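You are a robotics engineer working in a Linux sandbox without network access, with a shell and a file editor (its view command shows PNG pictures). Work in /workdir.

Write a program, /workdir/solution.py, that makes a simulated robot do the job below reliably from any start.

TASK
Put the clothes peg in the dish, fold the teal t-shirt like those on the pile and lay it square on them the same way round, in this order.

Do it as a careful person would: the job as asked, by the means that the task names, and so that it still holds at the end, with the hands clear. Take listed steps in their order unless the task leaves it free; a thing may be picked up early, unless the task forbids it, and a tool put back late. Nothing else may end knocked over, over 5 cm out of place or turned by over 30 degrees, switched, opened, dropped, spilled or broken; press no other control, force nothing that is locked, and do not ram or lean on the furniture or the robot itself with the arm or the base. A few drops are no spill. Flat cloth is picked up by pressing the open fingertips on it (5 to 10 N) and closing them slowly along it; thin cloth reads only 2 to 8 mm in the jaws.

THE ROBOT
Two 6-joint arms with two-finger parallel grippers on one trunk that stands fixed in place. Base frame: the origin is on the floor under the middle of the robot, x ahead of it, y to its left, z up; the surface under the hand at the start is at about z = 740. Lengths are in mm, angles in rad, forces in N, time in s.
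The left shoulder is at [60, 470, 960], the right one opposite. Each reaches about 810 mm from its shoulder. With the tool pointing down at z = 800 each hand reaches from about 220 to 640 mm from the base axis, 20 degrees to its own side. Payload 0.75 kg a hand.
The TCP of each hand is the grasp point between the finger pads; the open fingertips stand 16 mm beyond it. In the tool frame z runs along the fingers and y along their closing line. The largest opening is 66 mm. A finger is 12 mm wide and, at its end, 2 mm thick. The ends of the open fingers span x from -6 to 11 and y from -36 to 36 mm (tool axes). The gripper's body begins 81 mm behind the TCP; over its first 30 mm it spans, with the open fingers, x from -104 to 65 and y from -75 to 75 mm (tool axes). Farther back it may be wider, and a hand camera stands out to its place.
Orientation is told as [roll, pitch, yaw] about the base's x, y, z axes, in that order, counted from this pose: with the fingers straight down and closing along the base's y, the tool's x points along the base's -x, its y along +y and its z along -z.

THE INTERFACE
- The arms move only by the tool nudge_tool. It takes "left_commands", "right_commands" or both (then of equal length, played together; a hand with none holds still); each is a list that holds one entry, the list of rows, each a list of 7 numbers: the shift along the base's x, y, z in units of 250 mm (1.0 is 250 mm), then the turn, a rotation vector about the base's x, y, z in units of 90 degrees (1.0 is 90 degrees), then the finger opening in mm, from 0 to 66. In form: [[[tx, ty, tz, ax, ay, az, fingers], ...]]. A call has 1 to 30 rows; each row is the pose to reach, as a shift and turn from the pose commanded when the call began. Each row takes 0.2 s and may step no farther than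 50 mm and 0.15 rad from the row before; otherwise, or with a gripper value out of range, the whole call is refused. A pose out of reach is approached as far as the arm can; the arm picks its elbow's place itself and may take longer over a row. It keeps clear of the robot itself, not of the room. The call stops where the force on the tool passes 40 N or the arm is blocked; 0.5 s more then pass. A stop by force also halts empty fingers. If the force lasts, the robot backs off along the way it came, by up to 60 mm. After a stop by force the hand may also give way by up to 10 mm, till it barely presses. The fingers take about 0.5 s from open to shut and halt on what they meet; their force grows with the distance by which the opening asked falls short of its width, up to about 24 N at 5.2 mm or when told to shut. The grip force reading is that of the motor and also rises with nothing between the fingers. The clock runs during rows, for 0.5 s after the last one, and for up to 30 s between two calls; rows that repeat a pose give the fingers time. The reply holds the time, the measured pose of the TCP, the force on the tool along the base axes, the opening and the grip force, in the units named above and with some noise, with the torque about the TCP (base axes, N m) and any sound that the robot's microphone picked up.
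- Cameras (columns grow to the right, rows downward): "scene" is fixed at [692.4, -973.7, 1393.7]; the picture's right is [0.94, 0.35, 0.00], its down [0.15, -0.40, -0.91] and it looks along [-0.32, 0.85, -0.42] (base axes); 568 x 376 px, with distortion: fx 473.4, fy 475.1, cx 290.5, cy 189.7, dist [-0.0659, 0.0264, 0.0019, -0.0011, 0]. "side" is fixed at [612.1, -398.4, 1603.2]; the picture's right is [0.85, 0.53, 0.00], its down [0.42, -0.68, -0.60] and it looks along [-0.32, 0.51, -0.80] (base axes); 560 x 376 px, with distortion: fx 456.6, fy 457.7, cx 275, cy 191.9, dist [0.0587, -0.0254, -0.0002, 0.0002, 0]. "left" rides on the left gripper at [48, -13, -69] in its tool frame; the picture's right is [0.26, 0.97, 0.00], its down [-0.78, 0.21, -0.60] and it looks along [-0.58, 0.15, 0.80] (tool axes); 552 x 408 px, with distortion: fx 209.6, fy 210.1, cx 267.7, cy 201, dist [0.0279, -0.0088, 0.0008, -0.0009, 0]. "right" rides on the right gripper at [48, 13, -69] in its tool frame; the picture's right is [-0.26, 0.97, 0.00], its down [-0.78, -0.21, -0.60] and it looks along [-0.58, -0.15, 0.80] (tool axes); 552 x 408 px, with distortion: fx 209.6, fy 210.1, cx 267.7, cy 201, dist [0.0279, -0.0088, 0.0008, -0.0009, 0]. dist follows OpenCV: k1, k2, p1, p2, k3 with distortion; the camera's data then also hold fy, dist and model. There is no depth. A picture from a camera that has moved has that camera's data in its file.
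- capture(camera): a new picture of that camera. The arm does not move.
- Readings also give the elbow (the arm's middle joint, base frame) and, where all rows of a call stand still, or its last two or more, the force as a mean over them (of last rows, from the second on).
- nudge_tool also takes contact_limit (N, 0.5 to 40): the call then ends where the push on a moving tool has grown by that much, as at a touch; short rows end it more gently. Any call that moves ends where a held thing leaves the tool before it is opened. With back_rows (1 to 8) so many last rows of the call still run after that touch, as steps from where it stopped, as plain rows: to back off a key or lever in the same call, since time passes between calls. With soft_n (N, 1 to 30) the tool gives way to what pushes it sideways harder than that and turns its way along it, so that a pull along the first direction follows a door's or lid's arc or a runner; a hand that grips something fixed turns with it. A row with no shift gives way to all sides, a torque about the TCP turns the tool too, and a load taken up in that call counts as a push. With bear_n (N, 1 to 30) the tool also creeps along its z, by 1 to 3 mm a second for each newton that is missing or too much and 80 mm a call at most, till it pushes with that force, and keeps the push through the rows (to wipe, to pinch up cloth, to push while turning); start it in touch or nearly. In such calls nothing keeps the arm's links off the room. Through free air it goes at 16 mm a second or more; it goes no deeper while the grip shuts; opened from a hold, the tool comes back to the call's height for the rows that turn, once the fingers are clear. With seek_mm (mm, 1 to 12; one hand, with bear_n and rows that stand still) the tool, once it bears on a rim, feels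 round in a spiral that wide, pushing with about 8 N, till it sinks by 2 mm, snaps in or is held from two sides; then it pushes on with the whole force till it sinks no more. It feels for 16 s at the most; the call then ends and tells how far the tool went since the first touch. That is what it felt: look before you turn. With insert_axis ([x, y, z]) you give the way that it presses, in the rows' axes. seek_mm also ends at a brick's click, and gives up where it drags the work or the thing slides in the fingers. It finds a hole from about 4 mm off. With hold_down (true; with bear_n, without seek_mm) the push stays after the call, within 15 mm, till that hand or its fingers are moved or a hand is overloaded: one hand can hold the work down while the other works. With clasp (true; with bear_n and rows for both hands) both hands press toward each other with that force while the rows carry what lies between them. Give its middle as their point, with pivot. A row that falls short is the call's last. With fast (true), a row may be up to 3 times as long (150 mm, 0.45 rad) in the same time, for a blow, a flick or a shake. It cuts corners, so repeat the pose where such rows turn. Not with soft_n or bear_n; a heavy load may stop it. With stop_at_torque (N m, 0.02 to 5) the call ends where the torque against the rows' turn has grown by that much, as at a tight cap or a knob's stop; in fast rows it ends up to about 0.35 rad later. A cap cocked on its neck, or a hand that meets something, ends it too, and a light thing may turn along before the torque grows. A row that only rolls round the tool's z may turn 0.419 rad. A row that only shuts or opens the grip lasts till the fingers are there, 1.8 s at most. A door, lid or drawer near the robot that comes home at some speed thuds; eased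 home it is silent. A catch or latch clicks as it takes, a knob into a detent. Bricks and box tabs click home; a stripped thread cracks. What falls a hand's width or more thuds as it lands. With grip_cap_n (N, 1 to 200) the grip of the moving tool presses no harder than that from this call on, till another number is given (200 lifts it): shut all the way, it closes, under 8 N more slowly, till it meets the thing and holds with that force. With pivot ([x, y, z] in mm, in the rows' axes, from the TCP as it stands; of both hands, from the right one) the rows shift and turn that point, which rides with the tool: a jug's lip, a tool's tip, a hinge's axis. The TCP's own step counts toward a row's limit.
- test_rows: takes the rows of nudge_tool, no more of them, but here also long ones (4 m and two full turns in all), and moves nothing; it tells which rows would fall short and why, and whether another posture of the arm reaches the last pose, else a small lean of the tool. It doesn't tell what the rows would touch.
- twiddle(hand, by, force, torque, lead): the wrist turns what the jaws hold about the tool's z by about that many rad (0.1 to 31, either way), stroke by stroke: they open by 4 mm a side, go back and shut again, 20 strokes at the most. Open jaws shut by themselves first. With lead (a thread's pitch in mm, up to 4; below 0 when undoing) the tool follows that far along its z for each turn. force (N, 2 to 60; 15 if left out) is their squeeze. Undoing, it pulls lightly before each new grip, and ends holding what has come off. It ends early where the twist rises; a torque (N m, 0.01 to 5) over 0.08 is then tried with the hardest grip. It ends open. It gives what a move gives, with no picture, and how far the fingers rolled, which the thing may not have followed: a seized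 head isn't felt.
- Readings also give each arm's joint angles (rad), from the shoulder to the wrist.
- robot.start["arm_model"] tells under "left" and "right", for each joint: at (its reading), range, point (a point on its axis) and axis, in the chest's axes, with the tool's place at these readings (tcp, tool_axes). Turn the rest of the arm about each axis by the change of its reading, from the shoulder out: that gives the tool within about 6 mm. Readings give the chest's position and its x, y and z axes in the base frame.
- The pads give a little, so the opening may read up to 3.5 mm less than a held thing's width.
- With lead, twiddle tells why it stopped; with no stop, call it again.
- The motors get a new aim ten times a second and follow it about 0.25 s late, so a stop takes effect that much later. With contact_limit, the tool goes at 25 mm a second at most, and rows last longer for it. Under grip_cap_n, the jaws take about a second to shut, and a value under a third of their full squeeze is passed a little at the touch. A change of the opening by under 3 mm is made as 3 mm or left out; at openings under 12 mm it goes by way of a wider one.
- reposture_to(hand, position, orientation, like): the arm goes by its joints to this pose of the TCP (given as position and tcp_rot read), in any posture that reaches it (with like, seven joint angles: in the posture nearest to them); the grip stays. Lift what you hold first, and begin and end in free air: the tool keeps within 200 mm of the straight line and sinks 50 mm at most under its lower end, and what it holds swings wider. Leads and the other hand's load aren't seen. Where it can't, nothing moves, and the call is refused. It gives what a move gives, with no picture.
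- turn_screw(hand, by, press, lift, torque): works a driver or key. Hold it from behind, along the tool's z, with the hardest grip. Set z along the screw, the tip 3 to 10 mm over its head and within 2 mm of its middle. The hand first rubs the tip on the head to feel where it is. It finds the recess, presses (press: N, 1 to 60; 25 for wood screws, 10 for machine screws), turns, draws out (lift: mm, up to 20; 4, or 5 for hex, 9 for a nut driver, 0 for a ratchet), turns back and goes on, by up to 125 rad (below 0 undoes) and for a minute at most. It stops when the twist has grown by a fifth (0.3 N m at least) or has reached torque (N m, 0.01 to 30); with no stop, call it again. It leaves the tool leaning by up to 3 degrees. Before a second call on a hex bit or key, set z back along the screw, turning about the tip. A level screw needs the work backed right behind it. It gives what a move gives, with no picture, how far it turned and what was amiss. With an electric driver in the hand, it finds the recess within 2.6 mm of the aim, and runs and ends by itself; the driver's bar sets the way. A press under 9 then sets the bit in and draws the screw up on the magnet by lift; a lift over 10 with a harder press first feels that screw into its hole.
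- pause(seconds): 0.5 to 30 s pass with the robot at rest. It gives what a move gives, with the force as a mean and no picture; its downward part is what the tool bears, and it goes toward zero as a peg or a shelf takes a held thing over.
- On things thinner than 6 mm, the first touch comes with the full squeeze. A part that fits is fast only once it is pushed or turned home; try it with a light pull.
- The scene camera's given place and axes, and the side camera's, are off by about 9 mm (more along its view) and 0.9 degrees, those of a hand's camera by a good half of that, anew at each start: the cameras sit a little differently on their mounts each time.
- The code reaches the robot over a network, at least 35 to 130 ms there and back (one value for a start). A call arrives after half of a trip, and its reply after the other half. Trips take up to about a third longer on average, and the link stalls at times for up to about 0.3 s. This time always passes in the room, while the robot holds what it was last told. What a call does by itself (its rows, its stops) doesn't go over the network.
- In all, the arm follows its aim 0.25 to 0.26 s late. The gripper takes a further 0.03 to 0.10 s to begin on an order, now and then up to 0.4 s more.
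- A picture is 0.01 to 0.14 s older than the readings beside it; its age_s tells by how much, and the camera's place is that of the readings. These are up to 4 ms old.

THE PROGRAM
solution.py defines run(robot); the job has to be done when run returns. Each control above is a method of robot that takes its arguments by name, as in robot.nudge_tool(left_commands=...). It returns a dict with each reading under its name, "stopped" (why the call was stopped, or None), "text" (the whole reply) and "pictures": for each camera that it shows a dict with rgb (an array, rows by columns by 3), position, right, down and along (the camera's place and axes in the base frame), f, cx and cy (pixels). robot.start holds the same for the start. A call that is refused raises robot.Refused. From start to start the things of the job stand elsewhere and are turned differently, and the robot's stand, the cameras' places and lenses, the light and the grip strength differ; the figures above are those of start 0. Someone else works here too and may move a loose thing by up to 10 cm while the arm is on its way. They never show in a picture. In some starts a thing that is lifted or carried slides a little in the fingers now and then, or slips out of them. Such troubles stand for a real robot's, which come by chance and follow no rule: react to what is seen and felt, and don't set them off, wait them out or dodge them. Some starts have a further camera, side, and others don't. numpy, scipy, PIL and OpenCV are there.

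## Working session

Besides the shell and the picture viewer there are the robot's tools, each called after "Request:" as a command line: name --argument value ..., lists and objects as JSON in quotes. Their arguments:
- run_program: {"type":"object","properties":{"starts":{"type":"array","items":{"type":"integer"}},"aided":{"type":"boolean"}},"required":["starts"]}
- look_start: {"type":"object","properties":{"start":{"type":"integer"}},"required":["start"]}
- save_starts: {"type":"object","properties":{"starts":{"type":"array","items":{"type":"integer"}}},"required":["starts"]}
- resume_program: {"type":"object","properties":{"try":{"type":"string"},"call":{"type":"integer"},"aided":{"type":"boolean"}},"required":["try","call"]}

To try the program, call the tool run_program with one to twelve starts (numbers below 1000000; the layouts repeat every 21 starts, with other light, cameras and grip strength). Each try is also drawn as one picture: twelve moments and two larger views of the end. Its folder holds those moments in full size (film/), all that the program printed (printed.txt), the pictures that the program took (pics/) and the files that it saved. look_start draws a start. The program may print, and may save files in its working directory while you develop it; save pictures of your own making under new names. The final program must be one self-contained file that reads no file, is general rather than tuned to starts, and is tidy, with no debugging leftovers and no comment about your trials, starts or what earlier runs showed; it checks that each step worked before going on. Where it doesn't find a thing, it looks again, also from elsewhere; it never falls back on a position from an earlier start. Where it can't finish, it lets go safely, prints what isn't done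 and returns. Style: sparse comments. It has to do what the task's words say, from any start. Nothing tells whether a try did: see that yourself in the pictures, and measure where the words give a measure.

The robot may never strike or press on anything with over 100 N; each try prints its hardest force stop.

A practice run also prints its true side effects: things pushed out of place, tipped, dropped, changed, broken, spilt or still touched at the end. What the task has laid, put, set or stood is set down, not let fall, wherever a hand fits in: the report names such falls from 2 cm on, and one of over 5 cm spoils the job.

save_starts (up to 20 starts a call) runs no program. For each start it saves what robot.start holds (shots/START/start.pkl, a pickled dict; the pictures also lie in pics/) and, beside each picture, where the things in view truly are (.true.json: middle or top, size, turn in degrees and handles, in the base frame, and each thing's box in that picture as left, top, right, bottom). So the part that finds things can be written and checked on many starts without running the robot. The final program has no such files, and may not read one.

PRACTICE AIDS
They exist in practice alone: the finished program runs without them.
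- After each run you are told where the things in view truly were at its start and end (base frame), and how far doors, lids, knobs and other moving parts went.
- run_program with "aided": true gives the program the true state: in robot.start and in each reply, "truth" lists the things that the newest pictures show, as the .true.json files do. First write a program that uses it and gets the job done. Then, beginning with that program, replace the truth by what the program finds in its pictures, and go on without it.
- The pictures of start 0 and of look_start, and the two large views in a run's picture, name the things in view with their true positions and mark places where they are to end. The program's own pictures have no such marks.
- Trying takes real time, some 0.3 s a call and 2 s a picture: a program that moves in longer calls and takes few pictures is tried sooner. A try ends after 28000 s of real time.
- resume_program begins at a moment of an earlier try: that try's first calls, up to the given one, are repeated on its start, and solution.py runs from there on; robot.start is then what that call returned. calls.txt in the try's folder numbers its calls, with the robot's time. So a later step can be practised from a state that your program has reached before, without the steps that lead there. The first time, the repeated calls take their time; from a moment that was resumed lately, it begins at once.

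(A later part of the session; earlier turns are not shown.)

View /workdir/v/m.png

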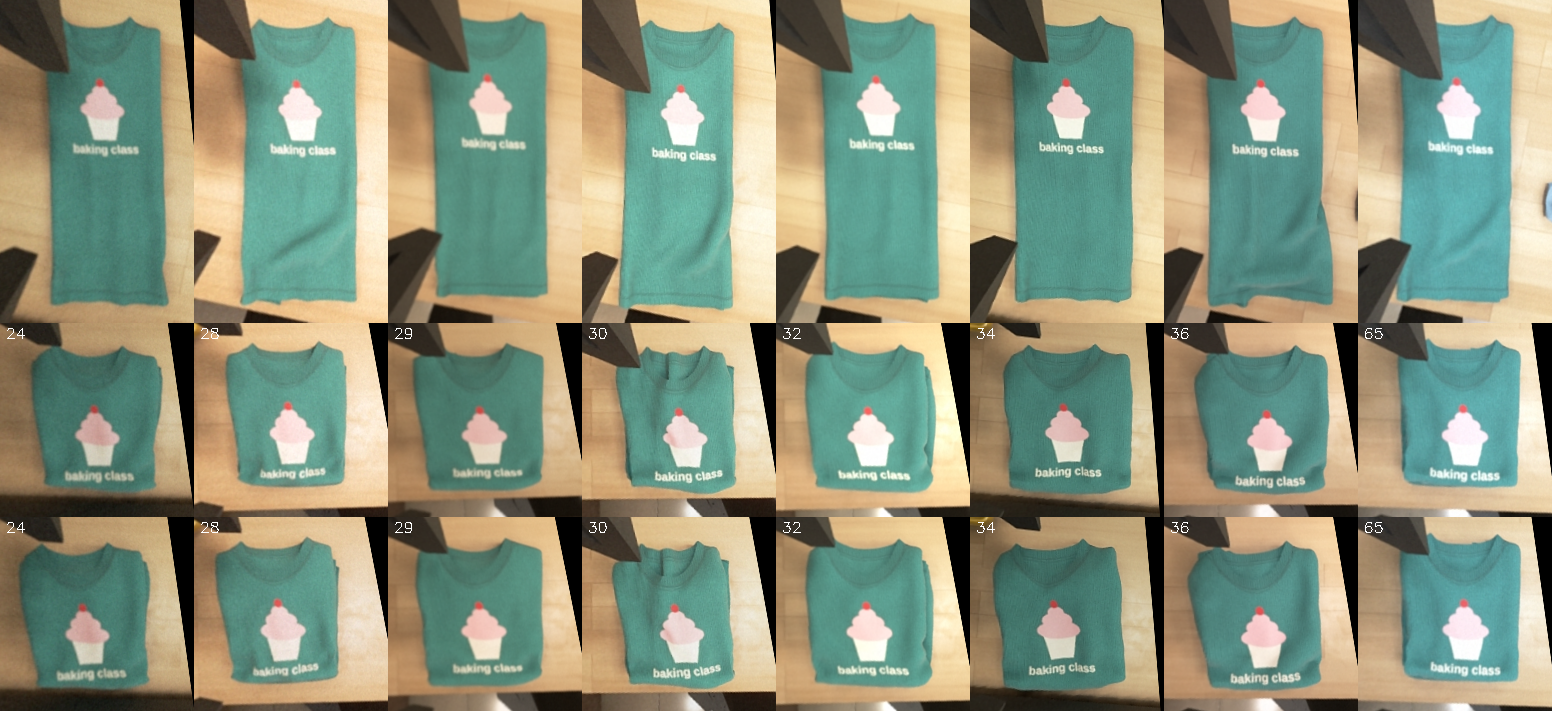

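```bash
cd /workdir; ls; wc -l c_*.py solution.py; ls runs | tail -12
```

```text
__pycache__
base.py
build.py
c_arm.py
c_arm_v18.bak
c_geo.py
c_job.py
c_job_v16.bak
c_job_v18.bak
c_vis.py
c_vis2.py
crop.py
dev.py
exp7.py
geo.py
gt.py
lib.py
look1.py
map.npy
mk.py
mont.py
per.py
pics
psh.sh
rp.py
runs
shots
solution.py
st1.py
st2.py
st3.py
st4.py
start0
sum.sh
t1.py
t10.py
t11.py
t2.py
t3.py
t4.py
t5.py
t6.py
t7.py
t8.py
t9.py
tv.py
v
vis.py
x1.py
   270 c_arm.py
    67 c_geo.py
   454 c_job.py
   257 c_vis.py
    93 c_vis2.py
  1142 solution.py
  2283 total
020_start32
020_start34
020_start36
020_start65
021_start24
021_start28
021_start29
021_start30
021_start32
021_start34
021_start36
021_start65
```

```bash
cd /workdir; cat c_job.py
```

```text
# --------------------------------------------------------------------- job

PINCH = 48.0
SHOULDER_AT = vec(612, 178, 0.3)
STRIP_AT = vec(438, 28, 0.2)
FOLD = 216.0
HALF = 88.0
PUFF = 14.0
NEAREST = 320.0
YAWS = np.arange(-0.5, 0.51, 0.1)


def fixed_pictures(robot):
    pics = []
    for camera in ("scene", "side"):
        if camera == "scene" or "side" in robot.start["pictures"]:
            pics.append(Picture(robot.capture(camera=camera)["pictures"][camera]))
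            dev.N[0] += 1  # dev
    return pics


def across(hand, pose, lean):
    """Tool axes for a hand that reaches in from its own side of a thing."""
    return tool(pose[2] - SIDE[hand] * PI / 2, lean)


class Job:
    def __init__(self, robot):
        self.robot, self.arms = robot, Arms(robot)
        self.home = None

    def survey(self):
        arms = self.arms
        pics = [arms.picture(p, name) if name in HANDS else Picture(p)
                for name, p in self.robot.start["pictures"].items()]
        self.peg = find_peg(next(p for p in pics if p.hand == "right"), vec(380, -150), 260)
        for spot in (vec(380, 420), vec(450, 120), vec(560, 420), None):
            self.shirt = search(pics, "teal", SHIRT, 2, YAWS)
            self.pile = None if self.shirt is None else search(pics, "teal", PILE, 25, YAWS, [(self.shirt, SHIRT)])
            self.dish = search(pics, "dish", DISH, 20, np.arange(0, PI, 0.2))
            dev.note("survey", self.shirt, self.pile, self.dish, self.peg)  # dev
            if self.pile is not None and self.dish is not None:
                return
            if spot is not None:
                arms.park("right")
                pics.append(arms.overview("left", at(spot, 0), 0, 0, 380))
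        raise Trouble("the shirt, the pile or the dish is not to be seen")

    # ---- the peg

    def locate_peg(self, near):
        """Looks near a point first, then all over the table."""
        spots = [vec(330, -170), vec(480, -220), vec(340, 100), vec(560, 80), vec(360, 330), vec(560, 400)]
        for spot in ([] if near is None else [near]) + spots:
            hand = "left" if spot[1] > -40 else "right"
            self.arms.park(other(hand))
            pic = self.arms.overview(hand, at(spot, 0), 0, 0, 350)
            peg = find_peg(pic, spot, 260)
            if peg is not None:
                return peg

    def sight_peg(self, hand, peg):
        """A close look at the peg from over where it should be."""
        arms, R = self.arms, self.peg_grip(hand, peg)
        arms.park(other(hand))
        arms.rise(hand, 90)
        for back, height in ((20, 95), (70, 115), (-25, 125)):
            arms.go(hand, (at(peg, height) - back * heading(yaw_of(R)), R, OPEN))
            pic = arms.look(hand)
            seen = find_peg(pic, peg, 130)
            dev.note("peg", hand, peg, seen, pic.score)  # dev
            if seen is not None:
                return seen

    def peg_grip(self, hand, peg):
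        ahead = 0.0 if hand == "right" else bearing(hand, at(peg, 0))
        return level_grip(hand, peg, ahead + wrap(peg[2] - ahead, PI))

    def peg_hand(self, peg):
        def awkwardness(hand):
            try:
                return abs(heading(peg[2]) @ self.peg_grip(hand, peg)[:, 1])
            except Trouble:
                return 2

        return "left" if awkwardness("left") <= max(0.2, awkwardness("right")) else "right"

    def pick_peg(self, hand, peg):
        """Gives the height at which the fingertips met the table under it, or None."""
        arms, R = self.arms, self.peg_grip(hand, peg)
        arms.go(hand, (at(peg, 55), R, 40), (at(peg, 22), R, 40), step=25)
        arms.press({hand: 0}, 5)
        floor = arms.tip(hand)[2] - TABLE
        arms.shift({hand: (0, 0, 5)})
        arms.go(hand, *[(None, None, g) for g in (28, 20, 12, 4, 4)])
        if arms.go(hand, (at(arms.aim(hand), 45), None, 4), step=25) and arms.gap(hand) > 8:
            return floor
        arms.shift({hand: (0, 0, 0)}, 40)

    def set_peg(self, hand, height):
        arms = self.arms
        arms.press({hand: height}, 5)
        arms.go(hand, (None, None, 20), (None, None, 27), (None, None, 27))
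        # The arm draws back a little as it starts to rise.
        out = arms.aim(hand) + 6 * heading(bearing(hand, arms.aim(hand)))
        arms.go(hand, (at(out, 22), None, None), (at(out, 90), None, None), step=30)

    def relay_peg(self, floor):
        """The right hand cannot reach the dish, so it sets the peg down for the left one."""
        spot = place(self.shirt, 70, -232)
        spot[0] = max(spot[0], 285)
        yaw, now = bearing("left", spot), yaw_of(self.arms.axes("right"))
        if self.arms.go("right", (at(spot, 35), tool(now + wrap(yaw - now, PI)), None), step=30):
            self.set_peg("right", floor)
        return vec(*self.arms.tip("right")[:2], yaw)

    def see_dish(self):
        """Finds the dish from beside it, where the held peg does not hide it."""
        for height in (150, 150, 260, 150, 260, 150):
            dish = vec(*self.dish[:2], wrap(self.dish[2] + PI / 2, PI) - PI / 2)
            if not self.arms.go("left", (place(dish, 0, 85, height), tool(dish[2]), None), step=35):
                return None
            pics = [self.arms.look("left")]
            rough = search(pics, "dish", DISH, 20, np.arange(-PI, 0, 0.1))
            seen = None if rough is None else fit(pics[0], "dish", DISH, [5, 30], rough, 15)
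            dev.note("dish", dish, rough, seen)  # dev
            if rough is None:
                rough = search(pics + fixed_pictures(self.robot), "dish", DISH, 20, np.arange(-PI, 0, 0.1))
            self.dish = next(d for d in (seen, rough, dish) if d is not None)
            if seen is not None and height < 200 and np.linalg.norm(seen[:2] - dish[:2]) < 35:
                return seen
        raise Trouble("the dish is not to be seen")

    def deliver_peg(self, floor):
        arms, R = self.arms, self.arms.axes("left")
        way = unit(at(self.dish, 0) - at(arms.tip("left"), 0))
        if arms.go("left", (at(self.dish, 55) - 170 * way, None, None), step=35) and self.see_dish() is not None:
            R = turn(0, 0, self.dish[2] - yaw_of(R)) @ R
            if arms.go("left", (at(self.dish, 100), R, None), (at(self.dish, 42), R, None), step=25):
                self.set_peg("left", floor + 5)
        return vec(*arms.tip("left")[:2], yaw_of(arms.axes("left")))

    def put_peg_in_dish(self):
        peg = self.locate_peg(None) if self.peg is None else self.peg
        for _ in range(14):
            if peg is None:
                raise Trouble("the peg is nowhere to be seen")
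            hand = self.peg_hand(peg)
            seen = self.sight_peg(hand, peg)
            if seen is None:
                seen = self.locate_peg(peg)
                # Glare in the dish can hide a peg that was let go there and lies nowhere else.
                if seen is None and self.in_dish(peg):
                    return
                peg = seen
                continue
            if self.in_dish(seen):
                return
            stayed = np.linalg.norm(seen[:2] - peg[:2]) < 35 and abs(wrap(seen[2] - peg[2], PI)) < 0.4
            peg = seen
            floor = self.pick_peg(hand, peg) if stayed else None
            if floor is not None:
                peg = self.deliver_peg(floor) if hand == "left" else self.relay_peg(floor)
        raise Trouble("the peg would not go into the dish")

    def in_dish(self, peg):
        return (np.abs(local(self.dish, peg)) < (40, 24)).all()

    # ---- the shirt

    def see(self, name, outline, heights, guess, beside, *view):
        """Looks down on the shirt or the pile, again if it isn't where it was; gives the picture and its pose."""
        self.arms.park("right")
        for attempt in range(4):
            pic = self.arms.overview("left", place(guess, *outline.mean(0), heights[-1]) + (15 * attempt, 0, 0), *view)
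            pics = [pic] + (fixed_pictures(self.robot) if attempt else [])
            rough = search(pics, "teal", outline, np.mean(heights), YAWS, [beside])
            seen = None if rough is None else fit(pic, "teal", outline, heights, rough)
            dev.note(name, guess, rough, seen)  # dev
            if seen is not None and np.linalg.norm(seen[:2] - guess[:2]) < 45:
                return pic, seen
            guess = next(pose for pose in (seen, rough, guess) if pose is not None)
        raise Trouble(f"the {name} is not to be seen")

    def take_cloth(self, plans, height=3.0, thickness=2.6):
        """Each plan looks and gives (point, axes), or None. A hand that holds too few layers tries again."""
        arms, held, grips = self.arms, {}, {}
        for attempt in range(4):
            grips = {h: grips.get(h) or plan(attempt) for h, plan in plans.items() if h not in held}
            if None in grips.values():
                if not held and attempt == 0:
                    return None
                continue
            touched = arms.pinch(grips, height)
            held.update({h: p for h, p in touched.items() if arms.gap(h) > (thickness if attempt < 2 else 1.5)})
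            missed = [h for h in grips if h not in held]
            dev.note("pinched", held, missed, [arms.gap(h) for h in HANDS])  # dev
            if not missed:
                return held
            grips = {h: grips[h] for h in missed if arms.holds(h)}
            arms.move({h: [(at(p, height + 8), None, None)] for h, p in touched.items()})
            arms.let_go(missed)
        raise Trouble("the cloth could not be pinched up")

    def shirt_plan(self, hand, u, v):
        def plan(attempt):
            p = place(self.shirt, u, v)
            R = level_grip(hand, p, self.shirt[2])
            for height in (105, 150):
                self.arms.rise(hand, 80)
                self.arms.go(hand, (at(p, height) - 15 * heading(self.shirt[2]), R, OPEN))
                seen = fit(self.arms.look(hand), "teal", SHIRT, [3], self.shirt, 25, (p, 90 + height))
                dev.note("shirt at", hand, p, seen if seen is None else (place(seen, u, v), seen[2]))  # dev
                if seen is not None:
                    return place(seen, u, v), level_grip(hand, place(seen, u, v), self.shirt[2])
            return (p, R) if attempt else None
        return plan

    def take_shirt(self):
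        """Slides the shirt to where both hands reach its left side and holds it by shoulder and hem."""
        arms = self.arms
        for _ in range(3):
            pic, self.shirt = self.see("shirt", SHIRT, [3], self.shirt, (self.pile, PILE), PI / 2, -0.25, 380)
            self.emblem = Emblem(pic, self.shirt, (170, 370), 4)
            held = self.take_cloth({"left": self.shirt_plan("left", 400, HALF), "right": self.shirt_plan("right", 60, -120)})
            if held:
                break
        else:
            raise Trouble("the shirt's edges are not to be seen")
        swing = SHOULDER_AT[2] - self.shirt[2]
        slide = at(SHOULDER_AT, 0) - held["left"]
        arms.move({h: [(at(held["left"] + f * slide + turn(0, 0, f * swing) @ (held[h] - held["left"]) * 0.98, 14),
                        turn(0, 0, f * swing) @ arms.axes(h), None) for f in (0, 0.5, 1)] for h in HANDS}, 30)
        arms.let_go(["right"])
        self.shirt = vec(*place(SHOULDER_AT, -400, -HALF)[:2], SHOULDER_AT[2])
        plans = {"right": self.shirt_plan("right", 32, HALF)}
        if not arms.holds("left"):
            arms.let_go(["left"])
            plans["left"] = self.shirt_plan("left", 400, HALF)
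        if not self.take_cloth(plans):
            raise Trouble("the shirt's hem is not to be seen")

    def carried(self, moved):
        if self.arms.last["stopped"] or not all(map(self.arms.holds, HANDS)):
            raise Trouble("the shirt slipped from the fingers or the arms were stopped")

    def lay_strip(self):
        """Hangs the shirt from its left fold line and lays it to and fro, so that both sides end underneath."""
        arms = self.arms
        span = np.clip(np.linalg.norm((arms.tip("left") - arms.tip("right"))[:2]), 355, 380)
        dev.note("span", span)  # dev

        def lay(*points, step):
            self.carried(arms.move({h: [(place(STRIP_AT, SIDE[h] * span / 2, v, z + 0.05 * min(z, 170) * (h == "left")),
                                         tool(STRIP_AT[2]), None) for v, z in points] for h in HANDS}, step))

        lay((70, 80), (70, 250), (72, 365), step=35)
        lay((72, 329), (-102, 173), step=25)
        lay((-68, 163), (8, 68), (67, 14), step=25)
        arms.let_go(HANDS)

    def see_strip(self):
        """Finds the strip by its print; tells whether it is as wide as the pile all along."""
        arms = self.arms
        arms.park("right")
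        guess = vec(*place(STRIP_AT, -216, 0)[:2], STRIP_AT[2])
        for shift in (0, -50, 50):
            pic = arms.overview("left", place(STRIP_AT, 0, shift), PI / 2, -0.25, 410, 0.26)
            self.strip = self.emblem.locate(pic, guess, at(STRIP_AT, 0), PUFF, 30)
            dev.note("strip", guess, self.strip, pic.score)  # dev
            if self.strip is not None:
                break
        else:
            raise Trouble("the shirt's print is not to be seen")
        edges = np.array([[edge_of(pic, self.strip, u, side) for u in (40, 130, 216, 300, 380)] for side in (1, -1)], float)
        dev.note("edges", edges)  # dev
        dev.snap(self.robot, "strip")  # dev
        widths = edges.sum(0)
        return not ((widths < 158) | (widths > 212)).any()

    def fold_sides(self):
        self.take_shirt()
        self.lay_strip()
        if not self.see_strip():
            dev.note("STRIP NOT OK")  # dev

    # ---- the pile

    def see_pile(self, height=PILE_HEIGHT):
        pic, self.pile = self.see("pile", PILE, [8, height - 8], self.pile, (self.strip, STRIP), 1.45, -0.25, 390, 0.27)
        return pic

    def push_pile(self, goal, bare):
        """Slides the pile sideways with both open fingers against its lowest shirt; gives where it lay."""
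        arms, start = self.arms, self.pile
        side = np.sign(start[1] - goal[1])

        def facing(yaw, lean):
            return tool(yaw - side * PI / 2, lean)

        # On the left, the hand first leans in to keep clear of the wall.
        arms.rise("left", 150)
        arms.go("left", (place(start, 0, side * 30, 190), facing(start[2], -0.2 * side), OPEN),
                (place(start, 0, side * 95, 150), None, None), (place(start, 0, side * 112, 100), None, None))
        pic = arms.look("left")
        seen = self.pile_emblem.locate(pic, start, at(start, 0), PILE_HEIGHT, 25) if bare else None
        start = start if seen is None else vec(*seen[:2], start[2])
        edge = edge_of(pic, start, 0, side, 6)
        dev.note("edge", self.pile, seen, edge)  # dev
        behind = place(start, 0, side * (119 if edge is None else np.clip(edge, 75, 115) + 30))
        arms.go("left", (at(behind, 70), None, None), (at(behind, 16), None, None), step=25)
        arms.press({"left": 0}, 4)
        floor = np.clip(arms.tip("left")[2] - TABLE, -8, 4)

        # The pile moves straight away from the line of the two fingers.
        yaw = np.clip(side * (goal[0] - start[0]) / max(abs(goal[1] - start[1]), 150), -0.12, 0.12)
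        way = place((*goal[:2], yaw), 0, side * 100) - behind
        length = np.linalg.norm(way)
        arms.go("left", (at(behind + 16 * unit(way), floor + 5), facing(yaw, 0.15), None), step=16)
        for done in np.linspace(0, length, int(length / 40) + 2)[1:]:
            high = arms.tip("left")[2] - TABLE - floor - 4.5
            if high > 4:
                arms.go("left", (arms.tip("left") - 12 * unit(way), None, None))
                arms.shift({"left": (0, 0, -high - 3)})
            height = arms.aim("left")[2] - TABLE + 3 * (high < -2 or arms.last["left_ft_force"][2] > 6)
            if not arms.go("left", (at(behind + done * unit(way), height), None, None), step=16):
                break
        back = at(arms.tip("left"), 0) - 30 * unit(way)
        arms.go("left", (at(back, 25), None, None), (at(back, 150), None, None))
        self.pile = vec(*goal[:2], yaw)
        dev.corners(self, "pushed")  # dev
        return start

    def move_pile(self, goal, bare, within):
        """Gives a picture of the pile at its goal, and where it lay before."""
        starts = []
        for _ in range(3):
            starts.append(self.push_pile(goal, bare))
            pic = self.see_pile(PILE_HEIGHT if bare else 62)
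            if -35 < self.pile[1] - goal[1] < within and abs(self.pile[2]) < 0.3:
                return pic, starts[0]
        raise Trouble("the pile would not slide into place")

    def bring_pile(self):
        """The right hand cannot reach the pile, so the left one slides it up to the strip."""
        pic = self.see_pile()
        self.home = self.pile
        self.pile_emblem = Emblem(pic, self.home, (-104, 60), PILE_HEIGHT)
        x = max(self.home[0], NEAREST + 12)
        y = next(y for y in range(150, 600, 2) if local(self.strip, (x + 100, y - 94))[1] > 116)
        pic, self.home = self.move_pile(vec(x, y), True, 20)
        self.bare = self.pile, extent(pic, self.pile, 30)
        dev.note("bare", self.bare)  # dev

    def sight_landing(self):
        """The pile's pose as the two hands see it from where they are to let go."""
        arms, seen = self.arms, []
        for hand in HANDS:
            arms.rise(hand, 150)
            arms.go(hand, (place(self.pile, -70, SIDE[hand] * 90, PILE_HEIGHT + 80), across(hand, self.pile, 0.4), OPEN))
            pic = arms.look(hand)
            seen.append(self.pile_emblem.locate(pic, self.pile, place(self.pile, -90, SIDE[hand] * 70), PILE_HEIGHT, 25))
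            dev.note("landing", hand, self.pile, seen[-1], pic.score)  # dev
            arms.go(hand, (place(self.strip, FOLD, SIDE[hand] * 180, 150), across(hand, self.strip, 0.4), OPEN))
        self.pile, right = (self.pile if pose is None else pose for pose in seen)
        return (self.pile + right) / 2

    def fold_onto_pile(self):
        """Lifts the strip by its middle and draws both halves over the pile's far edge."""
        arms, views = self.arms, {}
        pile = self.sight_landing()

        def middle_plan(hand):
            def plan(attempt):
                side, R = SIDE[hand], across(hand, self.strip, 0.4)
                for v, height in ((95, 68), (115, 120)):
                    arms.go(hand, (place(self.strip, FOLD, side * v, height), R, OPEN))
                    pic = arms.look(hand)
                    seen = self.emblem.locate(pic, self.strip, place(self.strip, FOLD, side * 70), PUFF)
                    views[hand] = self.strip if seen is None else seen
                    edge = edge_of(pic, views[hand], FOLD, side)
                    dev.note("middle", hand, place(views[hand], FOLD, 0), views[hand][2], pic.score, edge)  # dev
                    if edge is not None:
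                        return place(views[hand], FOLD, side * (edge - 24 - 3 * attempt)), R
            return plan

        held = self.take_cloth({h: middle_plan(h) for h in HANDS}, 7, 3.8)
        if not held:
            raise Trouble("the strip's edges are not to be seen")
        along = {h: local(views[h], held[h])[0] - FOLD for h in HANDS}
        half = np.linalg.norm(held["left"] - held["right"]) / 2
        dev.note("off", along, half)  # dev
        self.fold = held, along, half, pile  # dev
        dev.save(self, "pinched")  # dev

        # Hands that lean inward keep the tucked sides from springing open.
        def lean(h, ease=0.0):
            return 1.1 - 0.1 * SIDE[h] - 0.6 * ease

        def over(h, u, z, ease=0.0):
            return place(pile, u + along[h], SIDE[h] * half, z), across(h, pile, lean(h, ease)), None

        self.carried(arms.move({h: [(at(held[h], 90), None, None), (at(held[h], 180), across(h, self.strip, lean(h)), None),
                                    (at(held[h], 260), None, None), (at((held[h] + over(h, 175, 0)[0]) / 2, 260), None, None),
                                    over(h, 175, 255)] for h in HANDS}, 40))
        way = [(160, 240), (145, 222), (110, 203), (65, 178), (20, 148), (-20, 118, 0.25), (-55, 90, 0.6), (-83, 66, 1), (-86, 60, 1)]
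        self.carried(arms.follow({h: [over(h, *w) for w in way[:2]] for h in HANDS}))
        dev.corners(self, "hang", pile[2])  # dev
        self.carried(arms.follow({h: [over(h, *w) for w in way[2:]] for h in HANDS}))
        arms.let_go(HANDS)
        arms.move({h: [(place(pile, 0, SIDE[h] * 200, 200), None, OPEN)] for h in HANDS})
        self.strip = vec(-1000, 0, 0)
        arms.park("right")
        pose, bare = self.bare
        pic = arms.overview("left", at(pose, 30), 1.45, -0.25, 390, 0.27)
        guess = vec(*place(pose, -330, 0)[:2], pose[2])
        top = self.emblem.locate(pic, guess, at(pose, 0), 62, 25)
        dev.note("packet", pose, None if top is None else (local(pose, place(top, 330, 0)), top[2] - pose[2]), pic.score, extent(pic, pose, 45) - bare)  # dev
        dev.corners(self, "laid")  # dev
        dev.save(self, "laid")  # dev
        for side in (1, -1):
            self.pat(side)
        pic = arms.overview("left", at(pose, 30), 1.45, -0.25, 390, 0.27)
        dev.note("patted", pose, extent(pic, pose, 45) - bare)  # dev
        dev.corners(self, "patted")  # dev

    def pat(self, side):
        """Pushes in what overhangs the pile on one side, at the shoulder."""
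        arms, R = self.arms, tool(self.pile[2] - side * PI / 2)
        arms.rise("left", 150)
        arms.go("left", *[(place(self.pile, 50, side * v, z), R, OPEN) for v, z in ((145, 150), (150, 40))])
        arms.follow({"left": [(place(self.pile, 50, side * v, 30), None, None) for v in (140, 99)]}, 15)
        arms.go("left", *[(place(self.pile, 50, side * v, z), None, None) for v, z in ((125, 35), (130, 150))])

    def return_pile(self):
        self.move_pile(vec(max(self.home[0], NEAREST), self.home[1]), False, 35)
        self.arms.park("left")


def run(robot):
    job = Job(robot)
    try:
        job.survey()
        job.put_peg_in_dish()
        job.fold_sides()
        job.bring_pile()
        job.fold_onto_pile()
        job.return_pile()
        dev.corners(job, "end")  # dev
    except Exception as trouble:
        import traceback; dev.note(traceback.format_exc())  # dev
        print("Not done:", trouble)
```

```bash
cd /workdir; cat c_arm.py; cat c_geo.py
```

```text
# -------------------------------------------------------------------- arms

class Trouble(Exception):
    pass


def tool(yaw, lean=0.0):
    """Tool axes with the fingers leaning toward the heading yaw and closing across it."""
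    return turn(0, 0, yaw) @ turn(0, -lean, 0) @ DOWN


def yaw_of(R):
    return np.arctan2(-R[0, 1], R[1, 1])


def other(hand):
    return HANDS[hand == "left"]


def from_shoulder(hand, p):
    return np.asarray(p) - (60, 470 * SIDE[hand], 960)


def bearing(hand, p):
    d = from_shoulder(hand, p)
    return np.arctan2(d[1], d[0])


def lean_and_yaw(hand, p, R):
    """R as a tilt and a yaw; the yaw is counted so that the wrist never turns through its stop."""
    axis = np.cross((0, 0, -1), R[:, 2])
    tilt = axis / np.sinc(np.arccos(np.clip(-R[2, 2], -1, 1)) / PI)
    yaw = rotvec(turn(-tilt) @ R @ DOWN)[2]
    return *tilt, bearing(hand, p) + wrap(yaw - bearing(hand, p))


def wrist_of(hand, tip, R):
    return from_shoulder(hand, tip - R @ (TIP + (0, 0, 200)))


def slack(hand, tip, R):
    """How far the wrist stays inside the arm's reach."""
    w = wrist_of(hand, tip, R)
    r = np.hypot(w[0], w[1])
    low = 300 - np.hypot(r - 302.4, w[2] - 46.3) if w[2] < 90 and r > 302 else np.inf
    return min(600 - np.linalg.norm(w), low)


def within_reach(hand, tip, R):
    """R, leaned away from the shoulder as far as the reach asks."""
    if slack(hand, tip, R) >= 11:
        return R
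    axis = unit(np.cross(R[:, 2], from_shoulder(hand, tip)))
    for angle in np.arange(0, 1.6, 0.005):
        if not slack(hand, tip, turn(axis * angle) @ R) < min(11, slack(hand, tip, turn(axis * (angle + 0.05)) @ R)):
            break
    return turn(axis * angle) @ R


def level_grip(hand, p, yaw, lean=0.0):
    """Tool axes near (yaw, lean) that reach p with both fingertips on the table."""
    options = [(d, a) for d in np.arange(-1.52, 1.53, 0.04) for a in np.arange(-0.66, 0.67, 0.02)]
    for d, a in sorted(options, key=lambda o: 2 * o[0] ** 2 + (o[1] - lean) ** 2):
        if slack(hand, at(p, -8), tool(yaw + d, a)) >= 16:
            return tool(yaw + d, a)
    raise Trouble(f"the {hand} hand cannot reach [{p[0]:.0f}, {p[1]:.0f}]")


def rows_needed(start, end):
    (a, A, _), (b, B, _) = start, end
    return int(max(np.linalg.norm(rotvec(B @ A.T)) / 0.147, np.linalg.norm(b - B @ TIP - a + A @ TIP) / 49)) + 1


def between(start, end, f):
    (a, A, ga), (b, B, gb) = start, end
    return a + (b - a) * f, turn(rotvec(B @ A.T) * f) @ A, ga + (gb - ga) * f


class Skew:
    """How a hand is turned from its reading: offsets of its joints and its camera, fitted to the table's grain."""

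    def __init__(self, hand):
        self.hand, self.offsets, self.seen = hand, np.zeros(7), np.zeros((0, 8))

    def levers(self, tip, R):
        w, up = wrist_of(self.hand, tip, R), vec(0, 0, 1)
        pitch = unit(np.cross(up, w))
        forearm = turn(pitch * np.arccos(min(np.linalg.norm(w) / 606, 1))) @ unit(w)
        axes = [up, pitch, forearm, unit(np.cross(forearm, R[:, 2])), R[:, 2], R[:, 0], R[:, 1]]
        return np.array(axes).T * np.radians([0.5, 0.8, 2.2, 1.6, 1.8, 0.6, 0.6])

    def of_camera(self, tip, R):
        return self.levers(tip, R) @ self.offsets

    def of_fingers(self, tip, R):
        return turn(self.levers(tip, R)[:, :5] @ self.offsets[:5])

    def undone(self, tip, R):
        """The axes to ask for so that the fingers truly stand as R."""
        return self.of_fingers(tip, self.of_fingers(tip, R).T @ R).T @ R

    def learn(self, tip, R, about_x_and_z):
        self.seen = np.vstack([self.seen, np.c_[self.levers(tip, R)[::2], about_x_and_z]])
        A, y, weight = self.seen[:, :7], self.seen[:, 7], 1
        for _ in range(5):
            self.offsets = np.linalg.solve((A.T * weight) @ A + 0.005 ** 2 * np.eye(7), (A.T * weight) @ y)
            weight = 1 / (1 + ((A @ self.offsets - y) / 0.01) ** 2)


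class Arms:
    """Both arms, moved by their fingertips. A pose is (tip, axes, opening); None keeps a part as it is."""

    def __init__(self, robot):
        self.robot, self.last = robot, robot.start
        self.skew = {h: Skew(h) for h in HANDS}
        self.mount = {h: None for h in HANDS}
        self.command = {h: self.reading(h) for h in HANDS}
        self.opening = {h: OPEN if self.gap(h) > 8 else 0.0 for h in HANDS}

    def reading(self, hand):
        R = Rotation.from_euler("xyz", self.last[hand + "_tcp_rot"]).as_matrix() @ DOWN
        return vec(*self.last[hand + "_position"]), R

    def tip(self, hand):
        tcp, R = self.reading(hand)
        return tcp + R @ TIP

    def aim(self, hand):
        tcp, R = self.command[hand]
        return tcp + R @ TIP

    def axes(self, hand):
        R = self.command[hand][1]
        return self.skew[hand].of_fingers(self.aim(hand), R) @ R

    def gap(self, hand):
        return self.last[hand + "_finger_gap"]

    def play(self, paths):
        """Runs rows of poses; False if the robot ended them early."""
        count = max(map(len, paths.values()))
        for first in range(0, count, 30):
            commands, ends = {}, {}
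            for hand, path in paths.items():
                tcp0, R0 = self.command[hand]
                rows, ends[hand] = [], []
                for tip, R, opening in (path + path[-1:] * count)[first:min(first + 30, count)]:
                    tcp = tip - R @ TIP
                    ends[hand].append((tcp, R))
                    rows.append(np.r_[(tcp - tcp0) / 250, rotvec(R @ R0.T) / (PI / 2), opening].tolist())
                commands[hand + "_commands"] = [rows]
            self.last = self.robot.nudge_tool(**commands)
            short = re.findall(r"(left|right) hand out of reach.*?row (\d+).*?short by ([\d.]+) mm", self.last["text"])
            last_row = min([int(row) for _, row, _ in short] + [len(rows)]) - 1
            for hand in paths:
                self.command[hand] = self.reading(hand) if self.last["stopped"] else ends[hand][last_row]
                self.opening[hand] = commands[hand + "_commands"][0][last_row][-1]
            for hand, _, miss in short:
                (tcp, R), asked = self.reading(hand), self.command[hand][0]
                away = tcp + (0, 0, 8) - asked
                self.command[hand] = asked + away * min(1, float(miss) / np.linalg.norm(away)), R
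            dev.log(self, paths)  # dev
            if short or self.last["stopped"]:
                return False
        return True

    def move(self, ways, step=45.0):
        """Straight lines through each hand's poses, in step with each other."""
        paths = {h: [(self.aim(h), self.command[h][1], self.opening[h])] for h in ways}
        here = {h: paths[h][0] for h in ways}
        for poses in zip(*ways.values()):
            there = {}
            for h, (p, R, g) in zip(ways, poses):
                p = here[h][0] if p is None else p
                there[h] = p, here[h][1] if R is None else self.skew[h].undone(p, R), here[h][2] if g is None else g
            ends = {h: [np.r_[p, g, lean_and_yaw(h, p, R)] for p, R, g in (here[h], there[h])] for h in ways}
            n = int(max(max(np.linalg.norm(b[:3] - a[:3]) / step, np.linalg.norm(b[4:] - a[4:]) / 0.14)
                        for a, b in ends.values())) + 1
            for f in np.arange(1, n + 1) / n:
                row = {h: a + (b - a) * f for h, (a, b) in ends.items()}
                row = {h: (q[:3], within_reach(h, q[:3], turn(q[4:7]) @ tool(q[7])), q[3]) for h, q in row.items()}
                parts = max(rows_needed(paths[h][-1], row[h]) for h in ways)
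                for h in ways:
                    paths[h] += [between(paths[h][-1], row[h], k / parts) for k in range(1, parts + 1)]
            here = there
        return self.play({h: paths[h][1:] for h in ways})

    def shift(self, shifts, opening=None):
        return self.move({h: [(self.aim(h) + d, None, opening)] for h, d in shifts.items()})

    def go(self, hand, *poses, step=45.0):
        return self.move({hand: list(poses)}, step)

    def follow(self, ways, step=25.0):
        """Like move, but halts at each pose to make up for how far the soft joints hang below their aim."""
        for poses in zip(*ways.values()):
            sag = {h: (0, 0, np.clip(self.aim(h)[2] - self.tip(h)[2], -4, 20)) for h in ways}
            self.move({h: [(p + sag[h], R, g)] for h, (p, R, g) in zip(ways, poses)}, step)
            if self.last["stopped"]:
                return False
        return True

    def press(self, heights, force):
        """Lowers the fingertips onto surfaces at about these heights till they bear on them."""
        drops = {h: self.tip(h)[2] - TABLE - height + 2 for h, height in heights.items()}
        for _ in range(4):
            self.move({h: [(self.aim(h) - (0, 0, d), None, None)] for h, d in drops.items()}, 15)
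            push = {h: self.last[h + "_ft_force"][2] for h in drops}
            drops = {h: force + 3 - f for h, f in push.items() if f < force and self.aim(h)[2] > TABLE + heights[h] - 24}
            if not drops:
                break

    def picture(self, data, hand):
        pic = Picture(data, hand)
        if self.gap(hand) > 63:
            if self.mount[hand] is None:
                self.mount[hand] = mount_shift(pic)
            pic.mask_fingers(np.zeros(3) if self.mount[hand] is None else self.mount[hand])
        skew, pose = self.skew[hand], (pic.pivot, pic.tool)
        expected = skew.of_camera(*pose)
        pic.correct(turn(expected), np.zeros(3) if self.mount[hand] is None else self.mount[hand])
        rest = grain_turn(pic)
        if rest is not None:
            skew.learn(*pose, expected[::2] + rest)
            pic.correct(turn(skew.of_camera(*pose) - expected))
        dev.note("look", hand, rest if rest is None else np.degrees(rest), np.degrees(skew.of_camera(*pose)), self.mount[hand])  # dev
        return pic

    def look(self, hand):
        reply = self.robot.capture(camera=hand)
        pic = self.picture(reply["pictures"][hand], hand)
        dev.seen(reply, pic)  # dev
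        return pic

    def overview(self, hand, p, yaw, lean, distance, ahead=0.3):
        """A picture of p from above, with the fingers out of the way."""
        R = tool(yaw, lean)
        tip = p + R @ (TIP - camera_mount(hand)[0] - distance * unit(vec(-ahead, 0.05 * SIDE[hand], 1)))
        self.rise(hand, 170)
        self.go(hand, (tip, R, OPEN))
        return self.look(hand)

    def rise(self, hand, height):
        if self.aim(hand)[2] < TABLE + height - 20:
            self.go(hand, (at(self.aim(hand), height), None, None))

    def park(self, hand):
        if SIDE[hand] * self.aim(hand)[1] < 290 or self.aim(hand)[2] < TABLE + 170:
            self.rise(hand, 130)
            self.go(hand, (vec(330, 330 * SIDE[hand], TABLE + 240), tool(0), OPEN))

    def pinch(self, grips, height=3.0):
        """Pinches up cloth at (point, axes) for each hand; gives where the fingertips touched it."""
        self.move({h: [(at(p, height + 55), R, PINCH), (at(p, height + 15), R, PINCH)] for h, (p, R) in grips.items()}, 25)
        self.press({h: height for h in grips}, 9)
        touched = {h: at(self.tip(h), 0) for h in grips}
        closing = [*np.arange(PINCH - 5, 2, -5), 0, 0, 0]
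        if not self.play({h: [(self.aim(h) - (0, 0, 1.5 + 0.7 * (i % 2)), self.command[h][1], g) for i, g in enumerate(closing)]
                          for h in grips}):
            self.shift({h: (0, 0, -5) for h in grips}, 0)
        self.move({h: [(at(self.aim(h), height + 42), None, 0)] for h in grips}, 25)
        return touched

    def holds(self, hand):
        return self.opening[hand] < 8 and self.gap(hand) > 1.5

    def let_go(self, hands, opening=30.0, lift=70.0):
        self.move({h: [(self.aim(h) + (0, 0, z), None, opening) for z in (1, 2, 3, lift)] for h in hands}, 25)
"""Peg into the dish, then fold the t-shirt and lay it on the pile."""
import re

import cv2
import numpy as np
from scipy.optimize import least_squares, minimize
from scipy.spatial.transform import Rotation

PI = np.pi
HANDS = ("left", "right")
SIDE = {"left": 1, "right": -1}
TABLE = 740.0
OPEN = 66.0
TIP = np.array([2.5, 0.0, 16.0])
DOWN = np.diag([-1.0, 1.0, -1.0])


def vec(*a):
    return np.array(a, float)


def unit(v):
    return v / np.linalg.norm(v)


def heading(a):
    return vec(np.cos(a), np.sin(a), 0)


def turn(*v):
    return Rotation.from_rotvec(np.ravel(v)).as_matrix()


def rotvec(R):
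    return Rotation.from_matrix(R).as_rotvec()


def wrap(a, period=2 * PI):
    return (a + period / 2) % period - period / 2


def at(p, height):
    return vec(p[0], p[1], TABLE + height)


def place(pose, u, v, height=0.0):
    """Base-frame point at (u, v) of a thing that lies at pose (x, y, yaw)."""
    return at(pose, height) + heading(pose[2]) * u + heading(pose[2] + PI / 2) * v


def local(pose, p):
    c, s = np.cos(pose[2]), np.sin(pose[2])
    return (np.asarray(p)[..., :2] - pose[:2]) @ np.array([[c, -s], [s, c]])


def mirrored(half):
    return np.array(half + [(u, -v) for u, v in half[::-1] if v], float)


# Outlines in mm: u runs toward the collar, v to the left.
SHIRT = mirrored([(0, 166), (261, 166), (249, 206), (338, 260), (408, 142), (448, 54), (438, 30), (434, 0)])
STRIP = mirrored([(0, 92), (440, 92)])
PILE = mirrored([(-110, 72), (-100, 89), (89, 90), (108, 53), (98, 30), (94, 0)])
DISH = mirrored([(-75, 35), (75, 35)])
PILE_HEIGHT = 38.0
```

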